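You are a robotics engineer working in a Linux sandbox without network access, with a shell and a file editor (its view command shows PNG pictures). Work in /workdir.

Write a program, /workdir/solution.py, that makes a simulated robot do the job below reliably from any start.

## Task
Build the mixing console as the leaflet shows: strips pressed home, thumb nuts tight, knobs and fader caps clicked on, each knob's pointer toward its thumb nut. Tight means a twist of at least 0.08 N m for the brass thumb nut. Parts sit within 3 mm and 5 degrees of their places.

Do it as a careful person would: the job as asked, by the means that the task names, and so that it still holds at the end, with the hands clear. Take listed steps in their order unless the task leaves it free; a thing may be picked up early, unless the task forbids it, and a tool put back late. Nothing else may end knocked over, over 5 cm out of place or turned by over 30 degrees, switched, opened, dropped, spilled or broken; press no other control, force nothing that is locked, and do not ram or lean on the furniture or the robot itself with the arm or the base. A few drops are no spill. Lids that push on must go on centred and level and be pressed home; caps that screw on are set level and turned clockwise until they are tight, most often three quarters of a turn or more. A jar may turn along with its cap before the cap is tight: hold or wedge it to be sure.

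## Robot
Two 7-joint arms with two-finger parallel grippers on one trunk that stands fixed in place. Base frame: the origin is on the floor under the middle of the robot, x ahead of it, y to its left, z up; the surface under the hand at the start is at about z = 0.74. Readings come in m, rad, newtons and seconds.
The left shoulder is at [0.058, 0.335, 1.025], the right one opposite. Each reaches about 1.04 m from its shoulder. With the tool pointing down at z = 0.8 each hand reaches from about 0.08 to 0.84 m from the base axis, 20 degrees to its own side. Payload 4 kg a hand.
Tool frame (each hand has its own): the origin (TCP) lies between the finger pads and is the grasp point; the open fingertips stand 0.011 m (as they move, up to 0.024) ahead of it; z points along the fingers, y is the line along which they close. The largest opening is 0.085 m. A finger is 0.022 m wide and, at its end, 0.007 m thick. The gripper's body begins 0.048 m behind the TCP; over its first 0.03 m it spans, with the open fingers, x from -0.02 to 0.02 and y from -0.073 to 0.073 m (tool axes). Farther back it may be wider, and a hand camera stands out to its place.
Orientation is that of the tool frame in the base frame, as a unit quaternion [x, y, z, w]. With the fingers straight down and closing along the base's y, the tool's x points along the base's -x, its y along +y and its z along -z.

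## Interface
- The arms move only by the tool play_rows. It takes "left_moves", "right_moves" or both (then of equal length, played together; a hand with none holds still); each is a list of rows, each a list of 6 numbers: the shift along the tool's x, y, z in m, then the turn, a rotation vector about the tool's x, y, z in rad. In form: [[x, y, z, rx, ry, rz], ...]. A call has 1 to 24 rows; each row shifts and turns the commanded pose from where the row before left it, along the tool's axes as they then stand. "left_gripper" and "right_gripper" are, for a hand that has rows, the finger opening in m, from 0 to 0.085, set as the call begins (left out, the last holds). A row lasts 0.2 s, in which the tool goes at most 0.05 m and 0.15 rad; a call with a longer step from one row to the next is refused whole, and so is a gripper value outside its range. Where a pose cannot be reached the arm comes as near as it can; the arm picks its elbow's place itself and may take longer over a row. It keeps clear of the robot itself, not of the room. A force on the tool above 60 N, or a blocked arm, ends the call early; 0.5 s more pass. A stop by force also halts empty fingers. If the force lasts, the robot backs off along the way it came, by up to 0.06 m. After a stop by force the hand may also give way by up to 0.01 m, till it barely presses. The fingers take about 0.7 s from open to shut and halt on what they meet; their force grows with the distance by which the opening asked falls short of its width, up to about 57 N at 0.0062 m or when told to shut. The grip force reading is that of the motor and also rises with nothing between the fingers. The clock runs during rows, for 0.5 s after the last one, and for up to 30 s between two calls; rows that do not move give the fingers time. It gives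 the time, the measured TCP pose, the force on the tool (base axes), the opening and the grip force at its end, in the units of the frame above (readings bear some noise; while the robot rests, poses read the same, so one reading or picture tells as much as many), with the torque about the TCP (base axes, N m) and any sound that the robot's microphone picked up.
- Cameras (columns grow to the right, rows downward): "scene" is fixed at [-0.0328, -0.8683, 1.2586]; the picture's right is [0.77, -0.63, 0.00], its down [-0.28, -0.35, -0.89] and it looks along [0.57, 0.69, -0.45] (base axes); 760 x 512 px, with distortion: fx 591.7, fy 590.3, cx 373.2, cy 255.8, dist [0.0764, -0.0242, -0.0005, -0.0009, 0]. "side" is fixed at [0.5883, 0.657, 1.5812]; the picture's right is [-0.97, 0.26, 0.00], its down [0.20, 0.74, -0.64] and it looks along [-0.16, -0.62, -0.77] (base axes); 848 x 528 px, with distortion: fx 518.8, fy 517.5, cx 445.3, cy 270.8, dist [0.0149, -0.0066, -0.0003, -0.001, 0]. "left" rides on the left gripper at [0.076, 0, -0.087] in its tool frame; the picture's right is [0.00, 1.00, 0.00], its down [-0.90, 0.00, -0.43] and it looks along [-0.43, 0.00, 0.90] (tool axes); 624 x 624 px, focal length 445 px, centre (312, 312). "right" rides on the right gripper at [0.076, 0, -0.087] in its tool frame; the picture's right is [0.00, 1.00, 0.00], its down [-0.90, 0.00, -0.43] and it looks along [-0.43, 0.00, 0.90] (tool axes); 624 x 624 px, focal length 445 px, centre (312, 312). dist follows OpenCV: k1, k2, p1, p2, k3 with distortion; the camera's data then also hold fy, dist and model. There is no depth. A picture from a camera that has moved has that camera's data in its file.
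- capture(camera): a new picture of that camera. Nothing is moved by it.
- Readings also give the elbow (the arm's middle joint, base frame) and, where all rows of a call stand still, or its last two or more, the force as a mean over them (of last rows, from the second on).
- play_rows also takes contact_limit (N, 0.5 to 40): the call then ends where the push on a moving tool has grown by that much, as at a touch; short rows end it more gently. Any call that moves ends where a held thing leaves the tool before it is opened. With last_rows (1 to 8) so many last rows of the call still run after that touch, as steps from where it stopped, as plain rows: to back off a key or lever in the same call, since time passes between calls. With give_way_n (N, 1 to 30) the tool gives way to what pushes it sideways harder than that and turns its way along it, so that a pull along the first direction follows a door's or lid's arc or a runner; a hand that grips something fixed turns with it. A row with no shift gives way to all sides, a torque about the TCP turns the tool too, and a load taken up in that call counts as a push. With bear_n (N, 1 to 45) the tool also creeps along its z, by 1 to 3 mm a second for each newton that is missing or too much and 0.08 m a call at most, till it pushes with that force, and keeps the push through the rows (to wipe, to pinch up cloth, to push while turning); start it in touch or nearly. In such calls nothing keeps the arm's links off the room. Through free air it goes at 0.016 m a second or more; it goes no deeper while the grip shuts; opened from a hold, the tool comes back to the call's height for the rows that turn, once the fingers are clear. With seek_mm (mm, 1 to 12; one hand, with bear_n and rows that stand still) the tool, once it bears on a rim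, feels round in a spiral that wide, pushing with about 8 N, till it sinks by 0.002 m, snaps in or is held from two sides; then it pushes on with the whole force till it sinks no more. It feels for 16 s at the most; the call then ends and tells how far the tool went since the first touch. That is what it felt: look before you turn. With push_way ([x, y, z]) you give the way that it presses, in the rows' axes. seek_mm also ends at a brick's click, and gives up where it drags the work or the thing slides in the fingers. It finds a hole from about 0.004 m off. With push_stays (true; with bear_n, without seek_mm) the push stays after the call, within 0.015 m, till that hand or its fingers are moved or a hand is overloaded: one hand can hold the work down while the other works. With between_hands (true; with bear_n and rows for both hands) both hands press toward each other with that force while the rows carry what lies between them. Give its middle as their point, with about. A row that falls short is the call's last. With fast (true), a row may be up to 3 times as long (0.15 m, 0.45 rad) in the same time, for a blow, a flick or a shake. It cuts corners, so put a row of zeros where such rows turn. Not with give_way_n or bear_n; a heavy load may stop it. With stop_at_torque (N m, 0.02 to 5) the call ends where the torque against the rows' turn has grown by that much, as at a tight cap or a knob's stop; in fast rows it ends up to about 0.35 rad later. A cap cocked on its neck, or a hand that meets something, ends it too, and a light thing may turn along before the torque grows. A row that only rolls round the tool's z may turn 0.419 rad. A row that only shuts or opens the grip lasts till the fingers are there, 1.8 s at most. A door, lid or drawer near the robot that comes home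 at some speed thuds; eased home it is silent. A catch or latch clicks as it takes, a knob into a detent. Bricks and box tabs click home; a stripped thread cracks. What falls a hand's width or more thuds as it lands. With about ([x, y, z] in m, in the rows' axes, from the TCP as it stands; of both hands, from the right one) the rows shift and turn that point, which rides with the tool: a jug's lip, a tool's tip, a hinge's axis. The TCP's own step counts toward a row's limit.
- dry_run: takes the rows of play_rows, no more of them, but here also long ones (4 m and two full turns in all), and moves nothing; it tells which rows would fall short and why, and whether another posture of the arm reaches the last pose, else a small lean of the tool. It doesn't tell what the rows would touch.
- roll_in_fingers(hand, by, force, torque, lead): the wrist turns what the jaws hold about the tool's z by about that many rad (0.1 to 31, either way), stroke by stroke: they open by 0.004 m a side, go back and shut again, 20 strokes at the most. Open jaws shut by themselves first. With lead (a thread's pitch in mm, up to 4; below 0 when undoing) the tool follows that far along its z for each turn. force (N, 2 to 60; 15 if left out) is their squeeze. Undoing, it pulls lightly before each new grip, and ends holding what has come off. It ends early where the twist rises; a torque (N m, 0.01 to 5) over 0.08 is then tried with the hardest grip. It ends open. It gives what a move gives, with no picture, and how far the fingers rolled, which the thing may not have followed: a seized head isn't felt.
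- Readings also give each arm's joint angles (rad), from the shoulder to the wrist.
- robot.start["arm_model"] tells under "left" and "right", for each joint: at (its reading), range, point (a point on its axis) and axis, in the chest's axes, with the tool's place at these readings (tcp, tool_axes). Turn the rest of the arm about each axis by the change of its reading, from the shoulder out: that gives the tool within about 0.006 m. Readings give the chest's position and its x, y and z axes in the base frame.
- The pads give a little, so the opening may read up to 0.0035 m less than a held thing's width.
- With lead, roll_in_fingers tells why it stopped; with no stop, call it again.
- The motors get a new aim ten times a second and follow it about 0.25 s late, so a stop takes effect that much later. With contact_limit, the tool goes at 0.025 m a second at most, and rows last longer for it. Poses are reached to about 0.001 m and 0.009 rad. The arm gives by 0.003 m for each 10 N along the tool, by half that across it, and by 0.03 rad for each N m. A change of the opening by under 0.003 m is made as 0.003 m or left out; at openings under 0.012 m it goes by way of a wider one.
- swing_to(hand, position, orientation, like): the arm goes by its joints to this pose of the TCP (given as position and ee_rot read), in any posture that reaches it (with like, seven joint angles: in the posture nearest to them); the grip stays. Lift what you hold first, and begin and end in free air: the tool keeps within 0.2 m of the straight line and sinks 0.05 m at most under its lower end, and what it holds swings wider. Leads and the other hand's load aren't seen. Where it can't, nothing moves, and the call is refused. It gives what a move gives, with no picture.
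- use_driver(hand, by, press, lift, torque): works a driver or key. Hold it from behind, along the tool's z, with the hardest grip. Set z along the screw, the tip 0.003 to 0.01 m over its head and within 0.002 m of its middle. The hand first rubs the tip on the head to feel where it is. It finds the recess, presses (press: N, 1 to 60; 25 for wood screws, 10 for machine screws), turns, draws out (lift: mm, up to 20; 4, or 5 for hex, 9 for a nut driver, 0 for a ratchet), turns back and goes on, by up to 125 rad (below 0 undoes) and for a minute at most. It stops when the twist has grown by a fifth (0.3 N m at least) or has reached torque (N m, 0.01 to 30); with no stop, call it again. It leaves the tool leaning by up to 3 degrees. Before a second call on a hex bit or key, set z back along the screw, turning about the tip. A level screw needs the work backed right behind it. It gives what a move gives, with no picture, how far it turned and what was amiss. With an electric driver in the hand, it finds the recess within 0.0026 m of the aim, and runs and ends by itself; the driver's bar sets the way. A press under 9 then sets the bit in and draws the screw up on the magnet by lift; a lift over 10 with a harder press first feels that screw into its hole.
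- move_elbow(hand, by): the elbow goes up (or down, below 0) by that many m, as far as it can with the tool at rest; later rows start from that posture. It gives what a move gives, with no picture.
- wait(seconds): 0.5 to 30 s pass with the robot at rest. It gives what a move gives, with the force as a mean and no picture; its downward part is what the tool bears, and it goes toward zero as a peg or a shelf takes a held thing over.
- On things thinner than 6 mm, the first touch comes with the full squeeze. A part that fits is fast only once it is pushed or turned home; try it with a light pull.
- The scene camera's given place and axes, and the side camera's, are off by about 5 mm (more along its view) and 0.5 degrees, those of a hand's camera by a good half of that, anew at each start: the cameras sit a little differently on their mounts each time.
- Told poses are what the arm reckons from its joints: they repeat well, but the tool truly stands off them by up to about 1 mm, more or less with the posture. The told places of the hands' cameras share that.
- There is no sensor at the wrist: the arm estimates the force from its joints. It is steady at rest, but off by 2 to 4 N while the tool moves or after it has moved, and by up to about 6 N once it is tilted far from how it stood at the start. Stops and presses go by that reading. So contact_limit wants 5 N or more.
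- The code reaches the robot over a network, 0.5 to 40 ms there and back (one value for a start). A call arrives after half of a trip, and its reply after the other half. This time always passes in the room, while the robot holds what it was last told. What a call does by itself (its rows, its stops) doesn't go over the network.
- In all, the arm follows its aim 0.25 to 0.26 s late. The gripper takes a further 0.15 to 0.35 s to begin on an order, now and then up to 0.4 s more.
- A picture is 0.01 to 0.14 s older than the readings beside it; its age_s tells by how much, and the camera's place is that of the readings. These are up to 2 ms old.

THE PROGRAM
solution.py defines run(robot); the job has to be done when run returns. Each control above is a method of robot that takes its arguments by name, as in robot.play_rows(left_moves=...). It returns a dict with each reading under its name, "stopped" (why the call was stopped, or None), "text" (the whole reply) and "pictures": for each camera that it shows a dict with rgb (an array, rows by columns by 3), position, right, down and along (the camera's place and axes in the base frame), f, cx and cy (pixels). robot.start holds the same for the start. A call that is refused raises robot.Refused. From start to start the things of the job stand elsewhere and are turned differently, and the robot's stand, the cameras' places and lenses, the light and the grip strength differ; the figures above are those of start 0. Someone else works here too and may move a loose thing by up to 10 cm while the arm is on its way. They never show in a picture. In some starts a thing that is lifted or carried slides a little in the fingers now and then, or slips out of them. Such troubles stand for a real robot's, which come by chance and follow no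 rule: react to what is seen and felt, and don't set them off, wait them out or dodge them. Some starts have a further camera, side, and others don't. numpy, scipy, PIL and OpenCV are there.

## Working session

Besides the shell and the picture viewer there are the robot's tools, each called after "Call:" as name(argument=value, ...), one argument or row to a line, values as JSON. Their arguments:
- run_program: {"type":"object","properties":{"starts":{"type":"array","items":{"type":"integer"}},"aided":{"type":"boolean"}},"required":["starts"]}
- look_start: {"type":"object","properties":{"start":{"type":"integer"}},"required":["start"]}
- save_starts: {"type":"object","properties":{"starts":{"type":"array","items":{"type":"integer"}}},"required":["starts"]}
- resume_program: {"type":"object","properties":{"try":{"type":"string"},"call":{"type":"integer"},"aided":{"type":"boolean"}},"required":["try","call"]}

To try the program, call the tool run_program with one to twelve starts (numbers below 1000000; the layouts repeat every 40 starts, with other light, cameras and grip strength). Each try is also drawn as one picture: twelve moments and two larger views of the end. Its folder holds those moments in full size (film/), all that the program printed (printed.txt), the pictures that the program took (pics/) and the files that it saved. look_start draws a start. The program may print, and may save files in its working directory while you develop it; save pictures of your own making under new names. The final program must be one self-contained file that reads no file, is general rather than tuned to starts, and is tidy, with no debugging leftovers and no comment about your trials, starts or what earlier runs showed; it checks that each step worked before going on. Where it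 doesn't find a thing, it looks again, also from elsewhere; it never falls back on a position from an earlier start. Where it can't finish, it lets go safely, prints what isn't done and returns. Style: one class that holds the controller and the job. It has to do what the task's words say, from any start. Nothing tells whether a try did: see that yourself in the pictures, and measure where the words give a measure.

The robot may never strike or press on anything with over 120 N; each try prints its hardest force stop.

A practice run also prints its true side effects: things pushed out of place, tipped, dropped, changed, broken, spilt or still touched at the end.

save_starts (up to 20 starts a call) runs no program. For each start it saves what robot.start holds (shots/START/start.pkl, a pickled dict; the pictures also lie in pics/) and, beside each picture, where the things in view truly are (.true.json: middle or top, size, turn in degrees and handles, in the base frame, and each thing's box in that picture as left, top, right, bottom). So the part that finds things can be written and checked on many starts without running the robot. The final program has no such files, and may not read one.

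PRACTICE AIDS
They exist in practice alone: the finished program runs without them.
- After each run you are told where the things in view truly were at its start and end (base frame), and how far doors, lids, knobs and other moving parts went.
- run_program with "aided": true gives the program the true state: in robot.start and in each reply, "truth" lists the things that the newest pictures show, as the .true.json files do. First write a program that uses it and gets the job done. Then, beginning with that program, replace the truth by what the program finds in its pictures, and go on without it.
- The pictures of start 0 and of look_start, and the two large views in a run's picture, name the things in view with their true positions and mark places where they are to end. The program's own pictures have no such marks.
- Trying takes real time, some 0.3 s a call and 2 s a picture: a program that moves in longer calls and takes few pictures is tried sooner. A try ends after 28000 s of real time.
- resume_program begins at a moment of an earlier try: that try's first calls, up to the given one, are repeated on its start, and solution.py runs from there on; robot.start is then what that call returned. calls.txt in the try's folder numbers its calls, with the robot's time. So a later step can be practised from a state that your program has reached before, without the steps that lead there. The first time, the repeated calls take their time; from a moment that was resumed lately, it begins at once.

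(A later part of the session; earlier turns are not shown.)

```bash
cd /workdir; cat src/c_find.py
```

```text
# How strongly a pixel of each sort (table, own colour, other colour, grey, wood, dark) speaks for a paint.
EVIDENCE = {GREY: (-1.5, -1, -2, 1.5, -1, 0.4), MIRROR: (-0.3, -1, -2, 1.2, -1, 0.5), STEEL: (-0.5, -1, -1, 1, -1, 0),
            WOOD: (-1, -2, -2, -1, 2, 0), DARK: (-2, -1, -1, -0.3, -0.5, 1), BLACK: (-1, -0.3, -0.3, 0.3, -0.3, 1),
            WHITE: (0, -1, -1, 0.5, -1, -1), **{colour: (-2, 5, -3, -1, -1, -0.7) for colour in COLOURS}}


@lru_cache(maxsize=None)
def evidence_table():
    table = np.zeros((HAND + 1, DARK + 1))
    for paint, (plain, own, other, *rest) in EVIDENCE.items():
        table[paint] = [plain, *(own if colour == paint else other for colour in COLOURS), *rest]
    return table


def patch(view, points, count):
    """About so many pixels, in a grid that covers the points as the view shows them."""
    pixels = project(view, points)
    low, high = np.clip(pixels.min(0), 0, view.size - 1), np.clip(pixels.max(0), 0, view.size - 1)
    step = max(0.7, np.sqrt(np.prod(high - low) / count))
    grid = np.meshgrid(*(np.arange(a, b + 0.01, step) for a, b in zip(low, high)))
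    return np.stack(grid, -1), step


def scorer(view, points, others, count=2500):
    """A function that tells how well a thing near the points explains the view, in square centimetres."""
    pixels, step = patch(view, points, count)
    eye, pixels = view.frame[:3, 3], pixels.reshape(-1, 2)
    rays, sorts = rays_through(view, pixels), view.sorts[tuple(np.round(pixels).astype(int).T[::-1])]
    free_length, behind, _ = cast(eye, rays, [view.hand, *others])
    table = evidence_table()

    def score(thing):
        length, paint, owner = cast(eye, rays, [thing])
        shown = (owner == 0) & (length < free_length) & (behind != PAPER)
        gain = table[paint[shown], sorts[shown]] - np.maximum(table[behind[shown], sorts[shown]], 0)
        return float(gain @ (length[shown] * step / view.focal * 100) ** 2)
    return score


def cube(centre, half):
    return centre + np.array(list(product((-1, 1), repeat=3))) * half


def blobs(mask):
    """The patches in a mask: their outlines, areas, centres, and the middles of their thickest parts."""
    mask = cv2.morphologyEx(mask.astype(np.uint8), cv2.MORPH_CLOSE, np.ones((3, 3), np.uint8))
    found = []
    for outline in cv2.findContours(mask, cv2.RETR_EXTERNAL, cv2.CHAIN_APPROX_SIMPLE)[0]:
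        if cv2.contourArea(outline) < 25:
            continue
        moments = cv2.moments(cv2.convexHull(outline))
        left, top, width, height = cv2.boundingRect(outline)
        depth = cv2.distanceTransform(np.pad(mask[top:top + height, left:left + width], 1), cv2.DIST_L2, 3)
        found.append(SimpleNamespace(
            outline=outline[:, 0].astype(float), area=moments["m00"], thickness=2 * depth.max(),
            centre=np.array([moments["m10"], moments["m01"]]) / moments["m00"],
            core=np.argwhere(depth >= 0.75 * depth.max()).mean(0)[::-1] + [left - 1, top - 1]))
    return found


def scale_at(view, point):
    """The size in m of a pixel at a point."""
    return (point - view.frame[:3, 3]) @ view.frame[:3, 2] / view.focal


def find_console(views):
    """The console, from any two of its coloured bay labels that lie the right way apart."""
    guesses = []
    for view in views:
        labels = [(colour, on_level(view, blob.centre, TABLE_Z + 50.5 * MM), blob.area)
                  for colour in COLOURS for blob in blobs(view.sorts == colour)]
        labels = [(colour, place) for colour, place, area in labels if 250e-6 < area * scale_at(view, place) ** 2 < 800e-6]
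        for (first, a), (second, b) in combinations(labels, 2):
            if first != second and abs(np.linalg.norm(b - a) - (BAY_X[second] - BAY_X[first]) * MM) < 5 * MM:
                axes = yawed(np.arctan2(b[1] - a[1], b[0] - a[0]))
                label = np.array([(BAY_X[first] + BAY_X[second]) / 2, -91.7, 50.5]) * MM
                guess = make_thing("console", None, pose(axes, (a + b) / 2 - axes @ label))
                guesses.append((scorer(view, apply(guess.frame, guess.shape.corners), [])(guess), guess))
    score, console = max(guesses, key=lambda guess: guess[0], default=(0, None))
    return console if score > 100 else None


def find_leaflet(views, others):
    """The leaflet, from the line along which its white board stands on the table."""
    cell, half = 4 * MM, 170
    plan = np.stack([*np.meshgrid(*[np.arange(-half, half + 1) * cell] * 2), np.full((2 * half + 1,) * 2, TABLE_Z)], -1)
    plan[..., 0] += 0.7
    total, seen = np.zeros(plan.shape[:2], np.float32), np.zeros(plan.shape[:2], np.float32)
    for view in views:
        pixels, eye = project(view, plan), view.frame[:3, 3]
        shown = inside(view, pixels)
        shown[shown] = cast(eye, unit(plan[shown] - eye), [view.hand, *others])[2] < 0
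        white = (view.sorts == GREY) & (view.tones[..., 0] > -0.45)
        total += shown * sample(white.astype(np.float32) - (view.sorts == TABLE), pixels)
        seen += shown
    whiteness, best = total / np.maximum(seen, 1), (1.1, None)
    x, y = np.meshgrid(*[np.arange(-65, 66) * cell] * 2)
    for yaw in np.radians(np.arange(-180, 0.1, 1.5)):
        across, back = np.abs(x * np.cos(yaw) + y * np.sin(yaw)), y * np.cos(yaw) - x * np.sin(yaw)
        board = (across < LEAFLET_WIDTH / 2) & (np.abs(back - 0.008) < 0.008)
        front = (across < LEAFLET_WIDTH / 2) & (np.abs(back + 0.008) < 0.008)
        beside = (np.abs(across - LEAFLET_WIDTH / 2 - 0.02) < 0.02) & (np.abs(back - 0.008) < 0.008)
        pattern = (board / board.sum() - 0.4 * front / front.sum() - 0.6 * beside / beside.sum()).astype(np.float32)
        _, score, _, (column, row) = cv2.minMaxLoc(cv2.filter2D(whiteness, -1, pattern, borderType=cv2.BORDER_CONSTANT))
        if score > best[0]:
            best = score, make_thing("leaflet", None, pose(yawed(yaw) @ rotation([-LEAFLET_LEAN, 0, 0]), plan[row, column]))
    return best[1]


def stray_masks(view, others):
    """For each colour: the pixels that show it although none of the known things accounts for that."""
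    grid = np.stack(np.meshgrid(*(np.arange(1.0, size, 3) for size in view.size)), -1)
    paints = cast(view.frame[:3, 3], rays_through(view, grid.reshape(-1, 2)), [view.hand, *others])[1]
    paints = np.kron(paints.reshape(grid.shape[:2]), np.ones((3, 3), int))[:view.size[1], :view.size[0]]
    bridge = int(np.clip(9 * MM / scale_at(view, on_level(view, view.centre, DECK_Z)), 3, 31)) | 1
    masks = {}
    for colour in COLOURS:
        known = np.isin(paints, (colour, PAPER, BRASS if colour == YELLOW else colour))
        known |= (paints == WOOD) & (view.tones[..., 1] < 0.7) & (colour == RED)
        stray = (view.sorts == colour) & (cv2.dilate(known.astype(np.uint8), np.ones((7, 7), np.uint8)) == 0)
        stray = cv2.morphologyEx(stray.astype(np.uint8), cv2.MORPH_OPEN, np.ones((2, 2), np.uint8))
        stray = cv2.morphologyEx(stray, cv2.MORPH_CLOSE, cv2.getStructuringElement(cv2.MORPH_ELLIPSE, (bridge, bridge)))
        masks[colour] = (stray > 0) & (view.sorts == colour)
    return masks


def level_under(view, pixel, height, console):
    """The level on which a thing lies that shows at a pixel with a point this high: the table or the console."""
    local = apply(inverse(console.frame), on_level(view, pixel, DECK_Z + height))
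    return DECK_Z if (np.abs(local - console.shape.centre) < console.shape.half)[:2].all() else TABLE_Z


def triangulate(views, colour, place, others):
    """The point near a place at which all views show the most of a stray colour; None if there is none."""
    span = np.arange(-0.05, 0.051, 2.5 * MM)
    grid = np.stack(np.meshgrid(place[0] + span, place[1] + span, TABLE_Z + 0.065 + 1.2 * span), -1).reshape(len(span), -1, 3)
    votes = 1.0
    for view in views:
        density = cv2.GaussianBlur(stray_masks(view, others)[colour].astype(np.float32), (0, 0), 5 * MM / scale_at(view, place))
        votes = votes * (0.1 + sample(density, project(view, grid)))
    best = grid.reshape(-1, 3)[votes.argmax()]
    crest = (votes > 0.85 * votes.max()) & (np.linalg.norm(grid - best, axis=-1) < 0.02)
    return grid[crest].mean(0) if votes.max() ** (1 / len(views)) > 0.35 else None


def climb(thing, score, steps):
    """Moves a thing for as long as its score rises, by three shifts and three turns of these sizes at most."""
    best = score(thing)
    moves = np.kron(np.diag(steps)[np.flatnonzero(steps)], [[1], [-1]])
    for share in (1, 0.5, 0.25):
        for _ in range(4):
            before = best
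            for move in moves * share:
                other = turned(thing, move[3:], handle(thing), move[:3])
                value = score(other)
                if value > best:
                    best, thing = value, other
            if best == before:
                break
    return thing


def end_for_end(strip):
    return turned(strip, np.pi * strip.frame[:3, 2], handle(strip))


def strip_scorer(views, place, others):
    scores = [scorer(view, cube(place, [0.125, 0.125, 0.05]), others, 3500) for view in views]
    return lambda strip: sum(score(strip) for score in scores)


def strip_at(colour, axes, pixel, view, level):
    """A strip that rests on a level with its tab at a pixel."""
    strip = resting("strip", colour, axes, np.zeros(2), level)
    return moved(strip, shifted(strip.frame, on_level(view, pixel, handle(strip)[2]) - handle(strip)))


def best_strip(guesses, views, others, steps):
    """The best that some guesses of a strip's pose lead to, either way round, with its score."""
    found = []
    for strip in guesses:
        near = [view for view in views if inside(view, project(view, handle(strip)), -40)]
        score = strip_scorer(near, handle(strip), others)
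        strip = climb(strip, score, steps)
        strip = max(strip, climb(end_for_end(strip), score, steps), key=score)
        found.append((score(strip), strip))
    return max(found, key=lambda guess: guess[0], default=(0, None))


def find_strip(views, colour, others):
    """A loose strip, from the patches of its colour that may be its tab; the others begin with the console."""
    guesses = []
    for view in views:
        for blob in blobs(stray_masks(view, others)[colour]):
            level = level_under(view, blob.core, 35 * MM, others[0])
            place = on_level(view, blob.core, level + 35 * MM)
            near = view.sorts[tuple(np.round(patch(view, cube(place, 0.025), 400)[0]).astype(int).T[::-1])]
            if not 4 * MM < blob.thickness * scale_at(view, place) < 30 * MM or np.isin(near, (GREY, DARK)).mean() < 0.1:
                continue
            score = strip_scorer([view], place, others)
            for underside in undersides("strip"):
                strips = [strip_at(colour, yawed(yaw) @ lying_on(underside), blob.core, view, level)
                          for yaw in np.radians(range(0, 360, 12))]
                guesses.append(max(((score(strip), strip) for strip in strips), key=lambda guess: guess[0]))
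    guesses = [strip for _, strip in sorted(guesses, key=lambda guess: -guess[0])[:4]]
    score, strip = best_strip(guesses, views, others, [4 * MM, 4 * MM, 0, 0, 0, 0.05])
    if score < 25:
        return None
    strip.sure = clearance(strip) < MM
    return strip


def inspect_strip(views, colour, place, others):
    """A strip in any pose with its tab near a place, from close views of it; None if there is none."""
    tab = triangulate(views, colour, place, others)
    if tab is None:
        return None
    guesses, score = [], strip_scorer(views, tab, others)
    for yaw, pitch, lie in product(range(0, 360, 15), (-15, 0, 15), range(-84, 85, 28)):
        strip = make_thing("strip", colour, pose(Rotation.from_euler("ZXY", [yaw, pitch, lie], True).as_matrix()))
        guesses.append(moved(strip, shifted(strip.frame, tab - handle(strip))))
    value, strip = best_strip(sorted(guesses, key=score)[-4:], views, others, [3 * MM] * 3 + [0.08] * 3)
    fit = fit_edges(views, [strip], others, [0.004] * 3 + [0.06] * 3, (12, 8, 5, 3))
    return moved(strip, fit.frame) if value > 25 and fit.share > 0.4 else None


def examine_strip(view, strip, others):
    """A strip near its pose in the map, measured in a close view; None if it does not lie so."""
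    fit = fit_edges([view], [strip], others, [0.006, 0.006, 0.001, 0.005, 0.005, 0.08], (16, 9, 5, 3))
    seen, score = moved(strip, fit.frame), strip_scorer([view], handle(strip), others)
    return seen if fit.share > 0.45 and fit.count > 60 and score(seen) > max(score(end_for_end(seen)), 0) else None


def faces(part, eye, rays):
    """For rays toward a small part: whether each hits it, the paint there, and the surface's normal."""
    solids, axes = part.shape.solids, part.frame[:3, :3]
    origin, local = (eye - part.frame[:3, 3]) @ axes, rays @ axes
    lengths = ray_lengths(origin, local, solids[:, :3], solids[:, 3:6], solids[:, 6] > 0)
    first, length = solids[lengths.argmin(1)], lengths.min(1)
    hit = np.isfinite(length)
    offset = origin + local * np.where(hit, length, 0)[:, None] - first[:, :3]
    normal = np.sign(offset) * (np.abs(offset) > first[:, 3:6] - 1e-6)
    flank = (first[:, 6] > 0) & (normal[:, 2] == 0)
    normal[flank, :2] = offset[flank, :2] / first[flank, 3:4]
    return hit, first[:, 7], normal * hit[:, None]


def view_meter(view, centre, colour, others):
    """A function that tells how badly a small part at about this centre matches one view, from 0 up.

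    The part's shading, its marks and each kind of ground are filled with the tones that suit them best.
    The share of the picture's variation that is then left counts, and so does a wrong hue.
    """
    pixels, step = patch(view, cube(centre, [0.016, 0.016, 0.012]), 1700)
    eye, rays = view.frame[:3, 3], rays_through(view, pixels.reshape(-1, 2))
    free_length, behind, _ = cast(eye, rays, [view.hand, *others])
    usable = free_length > np.linalg.norm(centre - eye) - 5 * MM
    if usable.sum() < 300:
        return lambda part: 1.0
    tones = sample(view.tones, pixels).reshape(-1, 3)[usable] * [0.3, 1, 1]
    coloured = view.sorts[tuple(np.round(pixels.reshape(-1, 2)[usable]).astype(int).T[::-1])] == colour
    grounds = behind[:, None] == np.unique(behind[usable])

    def filled(regions):
        regions = regions.reshape(*pixels.shape[:2], -1).astype(np.float32)
        regions = cv2.GaussianBlur(regions, (0, 0), max(0.4, 1.1 / step)).reshape(len(rays), -1)[usable]
        return regions, np.linalg.solve(regions.T @ regions + 0.05 * np.eye(regions.shape[1]), regions.T @ tones)

    regions, fills = filled(grounds)
    variation = max(np.sum((regions @ fills - tones) ** 2), 1e-6)

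    def mismatch(part):
        hit, paint, normal = faces(part, eye, rays)
        regions, fills = filled(np.c_[hit & (paint == WHITE), hit & (paint == BLACK), hit, normal, grounds & ~hit[:, None]])
        fills[:2] *= fills[:2, :1] * [[1], [-1]] > 0
        body = (regions[:, 2] > 0.9) & coloured
        if body.sum() < 0.15 * regions[:, 2].sum() + 5:
            return 1.0
        off_hue = np.abs(tones[body].mean(0) - TONES[part.colour or BRASS])[1] * (0.6 if colour == YELLOW else 0.1)
        return float(np.sum((regions @ fills - tones) ** 2) / variation + off_hue)
    return mismatch


def mismatch_meter(views, centre, colour, others):
    meters = [view_meter(view, centre, colour, others) for view in views]
    return lambda part: sum(meter(part) for meter in meters) / len(meters)


def spun(part, angle):
    return moved(part, part.frame @ pose(yawed(angle)))


def aim_pointer(views, knob):
    """The knob, turned about its axis to where the views show its pointer."""
    form, turns, ridge = PARTS[knob.kind], np.radians(np.arange(0, 360, 3)), 0
    line = np.array([[side, form.width * share, form.height + 0.3] for side in (0, -2.2, 2.2)
                     for share in np.linspace(0.15, 0.38, 7)]) * MM
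    points = np.array([apply(spun(knob, turn).frame, line) for turn in turns])
    contrast = unit(TONES[BLACK if knob.colour == YELLOW else WHITE] - TONES[knob.colour])
    for view in views:
        facing = max(0, unit(view.frame[:3, 3] - middle(knob)) @ knob.frame[:3, 2])
        marked = (sample(view.tones, project(view, points)) @ contrast).reshape(len(turns), 3, -1)
        ridge += facing * np.mean(marked[:, 0] - 0.5 * marked[:, 1:].mean(1) - 0.5 * marked[:, 1:].max(1), axis=1)
    return spun(knob, turns[ridge.argmax()])


def part_guesses(views, colour, kinds, place, level, others, postures=None):
    """For each kind of small part and each of its postures: the pose at a place that suits the views best."""
    mismatch, guesses = mismatch_meter(views, place, colour, others), []
    adrift = len(views) > 1 and level > TABLE_Z
    for kind in kinds:
        for underside in undersides(kind)[:postures]:
            turns = kind == "cap" or underside[2] == 0
            parts = [resting(kind, None if kind == "nut" else colour, yawed(yaw) @ lying_on(underside), place, level)
                     for yaw in np.radians(range(0, 180, 15) if turns else [0])]
            steps = [MM, MM, MM * adrift, 0.12 * adrift, 0.12 * adrift, 0.12 * turns]
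            part = min(parts, key=mismatch)
            for half_turn in range(2 if underside[2] == 0 else 1):
                part = climb(turned(part, np.pi * half_turn * UP, middle(part)), lambda other: -mismatch(other), steps)
                guess = aim_pointer(views, part) if "knob" in kind else part
                guess.doubt = mismatch(guess)
                guesses.append(guess)
    return sorted(guesses, key=lambda guess: guess.doubt)


def part_blobs(view, others):
    """The stray patches of colour that may be whole small parts; the others begin with the console."""
    found, eye = [], view.frame[:3, 3]
    for colour, mask in stray_masks(view, others).items():
        for blob in blobs(mask):
            blob.colour, blob.level = colour, level_under(view, blob.centre, 9 * MM, others[0])
            blob.place = on_level(view, blob.centre, blob.level + 9 * MM)
            size = scale_at(view, blob.place)
            length, paint, owner = cast(eye, rays_through(view, blob.outline), [view.hand, *others])
            hidden = (length < np.linalg.norm(blob.place - eye) - 0.01) | (paint == BLACK) & (owner == 1)
            if (120e-6 < blob.area * size ** 2 < 1100e-6 and np.ptp(blob.outline, axis=0).max() * size < 45 * MM
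                    and inside(view, blob.outline, 2).all() and hidden.mean() < 0.2 and on_table(blob.place)):
                found.append(blob)
    return found


def on_table(place):
    return 0.2 < place[0] < 1.15 and abs(place[1]) < 0.75


def identify(view, blob, kinds, others):
    """The small part that a view shows at a patch; it is sure if it plainly stands on the table."""
    part = part_guesses([view], blob.colour, kinds, blob.place, blob.level, others, 1)[0]
    part.sure = part.doubt < 0.3 and blob.level == TABLE_Z
    part.doubt += range_doubt(view, blob.place)
    return part


def range_doubt(view, place):
    return 0.5 * np.linalg.norm(place - view.frame[:3, 3])


def inspect_part(views, colour, kinds, place, others):
    """A small part in any pose near a place, from close views of it; None if there is none."""
    centre = triangulate(views, colour, place, others)
    if centre is None:
        return None
    level = TABLE_Z if centre[2] < TABLE_Z + 0.02 else centre[2] - 9 * MM
    part = part_guesses(views, colour, kinds, centre, level, others)[0]
    if part.kind != "cap" and not is_upright(part):
        part = spun(part, np.arctan2(part.frame[2, 0], -part.frame[2, 1]))
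    return part if part.doubt < 0.6 else None


def is_gone(view, part, things):
    """Whether a view shows that a loose part is no longer where the map has it."""
    others = [thing for thing in things if thing is not part]
    near = np.linalg.norm(middle(part) - view.frame[:3, 3]) < 0.55
    if not near or not inside(view, project(view, middle(part))) or visible_share(view, part, others) < 0.75:
        return False
    if part.kind == "strip":
        return scorer(view, apply(part.frame, part.shape.corners), others)(part) < 0
    pixels = tuple(np.round(np.clip(project(view, apply(part.frame, part.shape.surface)), 0, view.size - 1)).astype(int).T[::-1])
    glaring = part.kind == "nut" and np.ptp(view.tones[pixels][:, 0]) > 0.8
    return np.mean(view.sorts[pixels] == (part.colour or YELLOW)) < 0.08 and not glaring


def examine_part(view, part, kinds, others):
    """A small part near its pose in the map, measured in a close view; None if it does not lie so."""
    colour, place = part.colour or YELLOW, middle(part)
    if is_upright(part) and clearance(part) < MM:
        places = [blob.place for blob in part_blobs(view, others) if blob.colour == colour]
        places = [place] + [other for other in places if 2.5 * MM < np.linalg.norm(other - place) < 0.015]
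        seen = min((part_guesses([view], colour, kinds, other, TABLE_Z, others)[0] for other in places), key=lambda p: p.doubt)
        if seen.kind != part.kind or not is_upright(seen) or seen.doubt > 0.45:
            return None
        turn = np.arctan2(*(seen.frame[:3, :2].T @ part.frame[:3, 0])[::-1])
        seen = spun(seen, {"nut": turn, "cap": np.pi * (abs(turn) > np.pi / 2)}.get(seen.kind, 0))
    else:
        mismatch = mismatch_meter([view], place, colour, others)
        seen = climb(part, lambda other: -mismatch(other), [MM, MM, 0, 0, 0, 0])
        if mismatch(seen) > 0.7:
            return None
    fit = fit_edges([view], [seen], others, [0.002, 0.002, 0, 0, 0, 0.1 * (seen.kind != "nut")], (5, 3))
    return moved(part, fit.frame)


def repointed(view, part):
    """A knob turned to where a view shows its pointer, if that is far from where it was taken to be."""
    if "knob" not in part.kind:
        return part
    aimed = aim_pointer([view], part)
    return aimed if aimed.frame[:3, 0] @ part.frame[:3, 0] < np.cos(0.25) else part


def fit_in_hand(view, part, others):
    """Measures a held part, which may have shifted or turned a little between the fingers."""
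    axes = view.hand.frame[:3, :3]
    if part.kind == "strip":
        return fit_edges([view], [part], others, [0.002, 0.001, 0.001, 0.01, 0.03, 0.01], (12, 6, 3), axes)
    turn = {"nut": 0, "cap": 0.01}.get(part.kind, 0.08)
    for _ in range(6):
        fit = fit_edges([view], [part], others, [0.002, 0.0005, 0, 0, 0, turn], (10, 5, 3), axes)
        part = moved(part, fit.frame)
        if abs(fit.shift[5]) < 0.035:
            break
    return fit


def fit_seated(view, part, others):
    """Measures a part that should be in its seat."""
    return fit_edges([view], [repointed(view, part)], others, [MM, MM, MM, 0, 0, 0.15 * (part.kind != "nut")], (8, 5, 3, 3))
```

```bash
cd /workdir; cat src/d_plan.py
```

```text
# Planning

SHOULDERS = {"left": np.array([0.058, 0.335, 1.025]), "right": np.array([0.058, -0.335, 1.025])}
IDLE_ELBOWS = {"left": np.array([0.31, -0.32, 1.35]), "right": np.array([0.31, 0.32, 1.35])}  # Those of the other arm.
UPPER_ARM, FOREARM, HAND_LENGTH, FULL_STRETCH = 0.421, 0.314, 0.3095, 0.726
LEAST_LEAN = 0.2  # With the upper arm nearer to upright than this, the shoulder may swing round.
DOWN = np.diag([-1.0, 1.0, -1.0])
CAMERA = np.array([0.076, 0.0, -0.087])
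HOVER = 0.07
UPRIGHT, LYING, INVERTED = range(3)
RELAY_COST = 5.0  # What it costs to set a part down and pick it up once more.
PLAN_CELL, PLAN_CORNER, PLAN_SHAPE = 5 * MM, np.array([-0.1, -1.0]), (400, 300)
# How high over its seat a part is stopped when it misses its bay, stud, shaft or lever.
ENTRY = {"strip": 39.5 * MM, "nut": 10.7 * MM, "large knob": 10.4 * MM, "small knob": 10.4 * MM, "cap": 8.7 * MM}


def backed(frames, distance):
    """Tool poses drawn back along the fingers."""
    return frames @ pose(origin=(0, 0, -distance))


def posture(hand, frames):
    """The arm with its elbow up: where the wrist is, its room from the other arm, and how it bends, twists and rolls."""
    x, y, z = np.moveaxis(frames[..., :3, :3], -1, 0)
    wrist = frames[..., :3, 3] - HAND_LENGTH * z
    stretch, out = np.linalg.norm(wrist - SHOULDERS[hand], axis=-1), unit(wrist - SHOULDERS[hand])
    side = unit(np.cross(UP, out))
    dip = np.arccos(np.clip((stretch ** 2 + FOREARM ** 2 - UPPER_ARM ** 2) / (2 * stretch * FOREARM), -1, 1))[..., None]
    forearm = out * np.cos(dip) - np.cross(out, side) * np.sin(dip)
    hinge = unit(np.cross(forearm, z))
    upper = unit(wrist - FOREARM * forearm - SHOULDERS[hand])
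    return SimpleNamespace(wrist=wrist, stretch=stretch, room=np.linalg.norm(wrist - IDLE_ELBOWS[hand], axis=-1),
                           lean=np.arcsin((np.cross(UP, upper) * side).sum(-1)),
                           bend=np.arccos(np.clip((forearm * z).sum(-1), -1, 1)),
                           twist=np.arccos(np.clip((hinge * side).sum(-1), -1, 1)),
                           roll=np.arctan2(-(hinge * x).sum(-1), -(hinge * y).sum(-1)))


def strain(hand, frames):
    """How awkward tool poses are for an arm: near 0 when easy, infinite when out of its range."""
    arm = posture(hand, frames)
    able = ((arm.stretch < FULL_STRETCH) & (arm.stretch > 0.29) & (arm.wrist[..., 0] > 0.24) & (arm.room > 0.22)
            & (arm.bend > 0.3) & (arm.bend < 1.93) & (arm.lean > LEAST_LEAN) & (arm.twist < 1.7) & (np.abs(arm.roll) < 2.8))
    cost = ((arm.stretch - 0.51) / 0.21) ** 8 + (arm.roll / 2.8) ** 8 + (0.24 / arm.room) ** 8 + 0.4 * arm.twist ** 2
    return np.where(able, cost, np.inf)


def working_strain(hand, frames, height=HOVER):
    """The strain of coming to tool poses along the fingers, which should be level and have to point downward."""
    worst = np.maximum(strain(hand, frames), strain(hand, backed(frames, height)))
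    return np.where(frames[..., 2, 2] < -0.3, worst + 2 * (1 + frames[..., 2, 2]) + 6 * frames[..., 2, 1] ** 2, np.inf)


def crowding(frame, opening, others):
    """How tight it is for an open hand to come to a pose along its fingers; infinite if it would touch."""
    points = np.vstack([apply(backed(frame, back), shape("hand", opening).surface) for back in (0, 0.012, 0.03, HOVER)])
    room = distance_to(points, others, 0.012) if points[:, 2].min() > TABLE_Z + MM else 0
    return 3 * (1 - room / 0.012) ** 2 + 3 * max(0, 2.5 - room / MM) if room > 0.8 * MM else np.inf


def blindness(frame, part, others):
    """The share of a part that other things hide from the camera of a hand that hovers over this pose."""
    eye = apply(backed(frame, HOVER), CAMERA)
    points = apply(part.frame, part.shape.corners * 0.7 + part.shape.centre * 0.3)
    return np.mean(cast(eye, unit(points - eye), others)[0] < np.linalg.norm(points - eye, axis=1) - 2 * MM)


def grasp_pair(closing, along, tip, width, play, rests, cost=0.0, final=False):
    """A way to hold a part, with the camera on either side; directions and mm are in the part's frame.

    The rests tell in which postures the part can be set down so, and its underside in each.
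    A final grasp is one with which it can be fitted.
    """
    origin = tip * MM - along * tip_reach(width * MM)
    return [SimpleNamespace(frame=pose(np.c_[np.cross(y, along), y, along], origin), width=width * MM, rests=rests,
                            opening=round((width + play) * MM, 3), cost=cost, final=final) for y in (closing, -closing)]


def strip_grasps():
    """A strip is held by the faces of its tab, by the tab's ends to turn it over, or lying by its body."""
    found, (x, y, _) = [], np.eye(3)
    for tilt in np.radians([0, -25, 25, -45, 45]):
        tip = np.array([0, TAB_Y + 6 * np.sin(tilt), 47 + 11 * abs(np.sin(tilt))])
        found += grasp_pair(x, rotation(x * tilt) @ -UP, tip, 6.7, 14, {UPRIGHT: -UP}, final=tilt == 0)
    for tilt in np.radians([0, -25, 25, -45, 45, -60, 60, -72, 72, -84, 84]):
        tip = np.array([-5.5 * np.sin(tilt), TAB_Y, 46 + 11 * abs(np.sin(tilt))])
        along = rotation(y * tilt) @ -UP
        downs = enumerate((-UP, rotation(y * np.copysign(STRIP_LIE, tilt)) @ -UP))
        found += grasp_pair(y, along, tip, 24, 9, {rank: down for rank, down in downs if along @ down > 0.3}, 0.3)
    for side, place in product((-1, 1), (-47.5, 25)):
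        rests = {LYING: rotation(y * side * STRIP_LIE) @ -UP}
        found += grasp_pair(UP, -side * x, np.array([-side * 2, place, PLATE_TOP / 2]), PLATE_TOP, 7, rests, 2.0)
        for tilt, skew in product(np.radians([0, -25, 25, -45, 45]), (0, 0.12, 0.24)):
            axes = rotation(y * side * skew) @ yawed(tilt)
            tip = np.array([side * (4 + 11 * abs(np.sin(tilt)) - 22 * skew), place, PLATE_TOP / 2])
            found += grasp_pair(axes @ UP, axes @ x * -side, tip, PLATE_TOP, 8 + 25 * skew, rests, 3 + 25 * skew)
    return found


def part_grasps(kind):
    """A small part is held by its sides or its ends, as deeply as its rests allow; in tight places less so."""
    found, form = [], PARTS[kind]
    tilts = np.array([11, 22, 35, 45, 55, 68, 79, 90, 101, 112, 125, 135, 145, 158, 169])
    for angle, tilt in product(range(0, 180, 90 if kind == "cap" else 15), np.radians([0, *tilts, *-tilts, 180])):
        closing = yawed(np.radians(angle))[:, 0]
        width, depth = np.roll([form.width, 23.8 if kind == "cap" else form.width], angle // 90)
        along, side = rotation(closing * tilt) @ -UP, np.cross(UP, closing) * np.sign(tilt)
        downs = {rank: down for rank, down in enumerate((-UP, side, UP)) if along @ down > 0.55}
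        for rests in [downs] + [{rank: downs[rank]} for rank in downs if len(downs) > 1]:
            tip, turning = 9 * along, len(rests) > 1
            for rank, down in rests.items():
                margin = 1.5 if turning else 5.5 if kind == "nut" and tilt == 0 else 3.8
                corner = tip @ down + 11 * np.linalg.norm(np.cross(along, down))
                tip = tip - down * max(0, corner + margin - (depth if rank == LYING else form.height) / 2)
            tip, final = tip + UP * form.height / 2, tilt == 0 and (kind == "nut" or abs(angle - 90) > 55)
            found += grasp_pair(closing, along, tip, width, 12, rests, 0.5 * turning, final)
            found += grasp_pair(closing, along, tip, width, 5, rests, 1.5 + 0.5 * turning, final)
            steep = along @ down > 0.97
            for shallow, aside in product((0, 4), (-7, 0, 7)) if steep else ():
                edge = tip - shallow * along + aside * unit(np.cross(np.cross(down, np.cross(closing, along)), down))
                found += grasp_pair(closing, along, edge, width, 5, rests, 3.0)
                if abs(tilt) == np.pi / 2:
                    found += grasp_pair(UP, along, tip - shallow * along + aside * closing, form.height, 6, rests, 3.0)
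    return found


@lru_cache(maxsize=None)
def grasps(kind):
    """All ways to hold a kind of part, each with only those rests in which the hand clears the table."""
    found, body = strip_grasps() if kind == "strip" else part_grasps(kind), shape(kind, RED).surface
    for grasp in found:
        hand = apply(grasp.frame, shape("hand", grasp.opening).surface)
        grasp.rests = {rank: down for rank, down in grasp.rests.items() if (hand @ down).max() < (body @ down).max() - MM}
    return found


def fitting_options(kind, goal, others):
    """The hands and grasps with which a part can be brought into its seat, each with its cost."""
    options = []
    for grasp in grasps(kind):
        frame = goal @ grasp.frame
        costs = [(grasp.cost + float(working_strain(hand, frame, ENTRY[kind])), hand) for hand in HANDS if grasp.final]
        if any(cost < np.inf for cost, _ in costs):
            tight = crowding(frame, round(grasp.width + 8 * MM, 3), others)
            options += [(cost + tight, hand, grasp) for cost, hand in costs if cost + tight < np.inf]
    return sorted(options, key=lambda option: option[0])


def picking_options(part, choices, others, effort, count):
    """The cheapest of some hands and grasps with which a part can be picked up where it lies."""
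    frames = part.frame @ np.array([grasp.frame for _, _, grasp in choices]).reshape(-1, 4, 4)
    by_hand = {hand: working_strain(hand, frames) + effort(hand, frames) for hand in HANDS}
    costs = [cost + by_hand[hand][index] for index, (cost, hand, _) in enumerate(choices)]
    options = []
    for index in np.argsort(costs):
        if costs[index] == np.inf or len(options) == count and costs[index] > options[-1][0]:
            break
        _, hand, grasp = choices[index]
        cost = costs[index] + crowding(frames[index], grasp.opening, others)
        if cost < np.inf:
            options.append((cost + 4 * blindness(frames[index], part, others), hand, grasp))
            options = sorted(options, key=lambda option: option[0])[:count]
    return options


def plan_cells(points):
    """The columns and rows of points in the plans of the table."""
    return np.clip((points[..., :2] - PLAN_CORNER) / PLAN_CELL, 0, np.array(PLAN_SHAPE[::-1]) - 1).astype(np.int32)


def height_plan(things):
    """A plan of the table that holds the height of each thing over its outline."""
    heights = np.zeros(PLAN_SHAPE, np.float32)
    for corners in sorted((apply(thing.frame, thing.shape.corners) for thing in things), key=lambda c: c[:, 2].max()):
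        cv2.fillConvexPoly(heights, cv2.convexHull(plan_cells(corners)), corners[:, 2].max() - TABLE_Z)
    return heights


def free_rests(part, underside, bench, others):
    """Poses in which a part may be set down on the bench, and a cost for the nearness of other things."""
    on_bench = cv2.fillConvexPoly(np.zeros(PLAN_SHAPE, np.uint8), plan_cells(bench), 1)
    gaps = cv2.distanceTransform((height_plan(others) == 0).astype(np.uint8), cv2.DIST_L2, 5) * PLAN_CELL * on_bench
    places = np.argwhere(gaps[::5, ::5] > 0.025)[:, ::-1] * 5 * PLAN_CELL + PLAN_CORNER
    spins = [resting(part.kind, part.colour, yawed(yaw) @ lying_on(underside), np.zeros(2)).frame
             for yaw in np.radians(range(0, 360, 20))]
    rests = np.array(spins)[:, None].repeat(len(places), 1)
    rests[..., :2, 3] += places
    rests = rests.reshape(-1, 4, 4)
    spine = part.shape.centre + np.outer(np.linspace(-1, 1, 7), [0, part.shape.half[1], 0])
    cells = plan_cells((rests[:, None, :3, :3] @ spine[..., None])[..., 0] + rests[:, None, :3, 3])
    gap = gaps[cells[..., 1], cells[..., 0]].min(1) - part.shape.half[0 if underside[2] < -0.9 else 2]
    return rests[gap > 0.015], 2 * np.maximum(1 - gap[gap > 0.015] / 0.06, 0)


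def plan_rest(part, picks, onward, underside, bench, others):
    """The best pick and place on the bench for a part, so that it can be taken on from there."""
    rests, costs = free_rests(part, underside, bench, others)
    if not picks or not onward or len(rests) == 0:
        return None
    onward_costs = np.array([cost + working_strain(hand, rests @ grasp.frame) for cost, hand, grasp in onward])
    costs = costs + onward_costs.min(0) + 2 * np.linalg.norm(rests[:, :2, 3] - part.frame[:2, 3], axis=1)
    totals = np.array([costs + cost + working_strain(hand, rests @ grasp.frame)
                       + 0.15 * rolling(hand, part.frame @ grasp.frame, rests @ grasp.frame) for cost, hand, grasp in picks])
    for pick, rest in zip(*np.unravel_index(np.argsort(totals, axis=None)[:1200:3], totals.shape)):
        (_, hand, grasp), (_, _, regrasp) = picks[pick], onward[onward_costs[:, rest].argmin()]
        if totals[pick, rest] < np.inf and all(crowding(rests[rest] @ g.frame, g.opening, others) < 1 for g in (grasp, regrasp)):
            return SimpleNamespace(hand=hand, grasp=grasp, rest=rests[rest])
    return None


def rolling(hand, start, goal):
    return np.abs(posture(hand, goal).roll - posture(hand, start).roll)


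def plan_relay(part, rank, fittings, bench, others, effort):
    """The cost and plan of setting a part down in a posture, so that it can then be brought into a better one."""
    choices = [(grasp.cost, hand, grasp) for grasp in grasps(part.kind) for hand in HANDS if rank in grasp.rests]
    picks = picking_options(part, choices, others, effort, 8)
    for cost, _, first in picks:
        underside = first.rests[rank]
        alike = [choice for choice in picks if choice[2].rests[rank] @ underside > 0.999]
        onward = [(0, hand, grasp) for _, hand, grasp in choices if grasp.rests[rank] @ underside > 0.999
                  and grasp.frame[:3, 2] @ grasp.rests.get(rank - 1, np.zeros(3)) > 0.45]
        plan = plan_rest(part, alike, fittings[:8] if rank == UPRIGHT else onward, underside, bench, others)
        if plan is not None:
            return cost, plan
    return np.inf, None


def plan_part(part, goal, fixed, loose, bench, effort):
    """How to take a part: straight to its seat, or else first to a better place or posture on the bench."""
    others = fixed + [other for other in loose if other is not part]
    fittings = fitting_options(part.kind, goal, fixed)
    direct = [(cost - fittings[0][0] + 0.1 * rolling(hand, part.frame @ grasp.frame, goal @ grasp.frame), hand, grasp)
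              for cost, hand, grasp in fittings if part.frame[2, 2] > 0.9]
    least, best = np.inf, None
    for least, hand, grasp in picking_options(part, direct, others, effort, 1):
        best = SimpleNamespace(hand=hand, grasp=grasp, rest=None)
    for rank in (UPRIGHT, LYING, INVERTED):
        if fittings and least > (rank + 1) * RELAY_COST:
            cost, plan = plan_relay(part, rank, fittings, bench, others, effort)
            if cost + (rank + 1) * RELAY_COST < least:
                least, best = cost + (rank + 1) * RELAY_COST, plan
    return best


def plan_drag(part, others, effort):
    """Where closed fingertips touch a part, and a shift on its level after which it could be gripped."""
    body = apply(part.frame, part.shape.surface)
    top = np.r_[middle(part)[:2], body[:, 2].max() + tip_reach(0)]
    touches = [pose(yawed(yaw) @ DOWN, top + aside * yawed(yaw)[:, axis])
               for yaw, aside, axis in product(np.radians(range(0, 360, 15)), (0, -0.005, 0.005), (0, 1))]
    grips = [(grasp.cost, hand, grasp) for grasp, hand in product(grasps(part.kind), HANDS)
             if grasp.rests and (part.frame @ grasp.frame)[2, 2] < -0.97]
    ways = []
    for heading, reach in product(np.radians(range(0, 360, 15)), np.arange(0.012, 0.09, 0.012)):
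        steps = np.outer(np.arange(0, reach + MM, 0.006), yawed(heading)[:, 0])
        after = moved(part, shifted(part.frame, steps[-1]))
        drop = cast(middle(after), -UP[None], others)[0][0] - (middle(part)[2] - body[:, 2].min())
        if drop < 5 * MM and distance_to((body + steps[1:, None]).reshape(-1, 3) + MM * UP, others) > -MM:
            ways += [(cost + 40 * reach, steps) for cost, _, _ in picking_options(after, grips, others, effort, 1)]
    for _, steps in sorted(ways, key=lambda way: way[0]):
        rooms = [max(crowding(shifted(touch, step), 0, others) for step in steps) for touch in touches]
        cost, hand, index = min((rooms[index] + 200 * np.linalg.norm(touch[:3, 3] - top) + effort(hand, touch)
                                 + working_strain(hand, touch), hand, index)
                                for index, touch in enumerate(touches) for hand in HANDS)
        if cost < np.inf:
            return SimpleNamespace(hand=hand, touch=touches[index], shift=steps[-1])
    return None


def tool_frame(numbers):
    """A tool pose from its place, its lean from upright about x and y, and its spin."""
    return pose(rotation([*numbers[3:5], 0]) @ yawed(numbers[5]) @ DOWN, numbers[:3])


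def tool_numbers(frame):
    lean = unit(np.cross(-UP, frame[:3, 2])) * np.arccos(np.clip(-frame[2, 2], -1, 1))
    upright = rotation(-lean) @ frame[:3, :3] @ DOWN
    return np.r_[frame[:3, 3], lean[:2], np.arctan2(upright[1, 0], upright[0, 0])]


def aloft(hand, frame, load, floor):
    """The nearest tool pose that is in reach and keeps the load's points over the floor, a plan of heights."""
    for _ in range(2):
        points = apply(frame, load)
        frame = shifted(frame, UP * max(0, np.max(TABLE_Z + floor[tuple(plan_cells(points).T[::-1])] - points[:, 2])))
        span = frame[:3, 3] - HAND_LENGTH * frame[:3, 2] - SHOULDERS[hand]
        flat = np.linalg.norm(span[:2])
        near, far, past_elbow = np.sqrt(np.maximum(np.array([0.28, FULL_STRETCH + 2 * MM, FOREARM]) ** 2 - (
            span[2] - np.array([0, 0, UPPER_ARM * np.cos(LEAST_LEAN)])) ** 2, 0))
        allowed = np.clip(flat, max(near, UPPER_ARM * np.sin(LEAST_LEAN) + past_elbow), far)
        frame = shifted(frame, np.r_[span[:2] * (allowed / flat - 1), 0])
    return frame


def plan_route(hand, start, goal, roll, load, floor, tall, carrying):
    """Tool poses that lead up, across and down, within the wrist's roll and clear of tall things.

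    What is carried stays low and goes gently, so that it would not fall far.
    """
    ends = [aloft(hand, frame, load, floor) for frame in (start, goal)]
    (first, last), stride = (tool_numbers(frame) for frame in ends), 0.028 if carrying else 0.044
    if carrying:
        first[2] = last[2] = min(first[2], last[2])
    spin, best = wrapped(last[5] - first[5]), (1.0, None)
    detours = ([0, 0, 0], [-0.1, 0, 0], [-0.2, 0, 0.05], [-0.1, 0, 0.2])
    for detour, turn in product(detours, (spin, spin - np.sign(spin) * 2 * np.pi)):
        last[5], aside = first[5] + turn, np.r_[detour, 0, 0, 0]
        keys, frames = [first, first + aside, last + aside, last], ends[:1]
        for a, b in zip(keys, keys[1:]):
            count = int(np.ceil(max(np.linalg.norm((b - a)[:3]) / stride, np.linalg.norm((b - a)[3:]) / 0.135)))
            frames += [aloft(hand, tool_frame(a + (b - a) * (i + 1) / count), load, floor) for i in range(count)]
        if carrying:
            heights = maximum_filter1d([frame[2, 3] for frame in frames], 3)
            frames = [aloft(hand, shifted(frame, UP * (z - frame[2, 3])), load, floor) for frame, z in zip(frames, heights)]
        arm = posture(hand, np.array([start, *frames]))
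        rolls = np.unwrap(arm.roll) - arm.roll[0] + roll
        room = distance_to(np.vstack([apply(frame, load) for frame in frames]), tall, 0.015)
        fault = (max(0, np.abs(rolls).max() - 3) + max(0, arm.bend.max() - 2) + max(0, 0.15 - arm.bend.min())
                 + 10 * max(0, 0.2 - arm.wrist[:, 0].min(), 0.18 - arm.room.min()) + 70 * (0.015 - room))
        best = min(best, (fault, frames + [goal]), key=lambda route: route[0])
        if fault < 1e-6:
            break
    return best[1]


def vantage(hand, point, distance, roll, others):
    """A tool pose that points at a place with this wrist roll, and leans no more than it has to."""
    out = unit((point - SHOULDERS[hand]) * [1, 1, 0])
    for lean in sorted(np.arange(-0.4, 0.95, 0.1), key=abs):
        axes = rotation(np.cross(out, UP) * lean) @ yawed(np.arctan2(out[1], out[0]) + np.pi - roll) @ DOWN
        frame = backed(pose(axes, point), distance)
        if strain(hand, frame) < 1 and distance_to(apply(frame, shape("hand", 0.085).surface), others) >= 0.03:
            return frame
    return None


def worst_stretch(console_frames):
    """For poses of the console: how far the nearer arm has to stretch for the farthest seat."""
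    tools = np.array([backed(seat_of(kind, bay) @ grasps(kind)[0].frame, ENTRY[kind]) for kind in STEPS for bay in COLOURS])
    return np.min([posture(hand, console_frames[..., None, :, :] @ tools).stretch for hand in HANDS], axis=0).max(-1)


def plan_console(console, home, others):
    """A pose for the console, close to its home, in which the arms reach all its seats."""
    shifts = [(x, y, 0) for x, y in product(np.arange(-0.045, 0.046, 0.005), repeat=2) if np.hypot(x, y) <= 0.0451]
    motions = list(product(shifts, np.radians(np.arange(-18, 19, 3))))
    frames = np.array([pose(yawed(turn) @ home[:3, :3], home[:3, 3] + shift) for shift, turn in motions])
    costs = 400 * np.maximum(worst_stretch(frames) - 0.708, 0) + [10 * np.hypot(*s[:2]) + 8 * abs(t) for s, t in motions]
    points = np.vstack([apply(other.frame, other.shape.surface[::2]) for other in others])
    best = np.argsort(costs)[:150]
    crowded = [200 * (0.012 - distance_to(points, [moved(console, frames[index])], 0.012)) for index in best]
    return frames[best[np.argmin(costs[best] + crowded)]]
```

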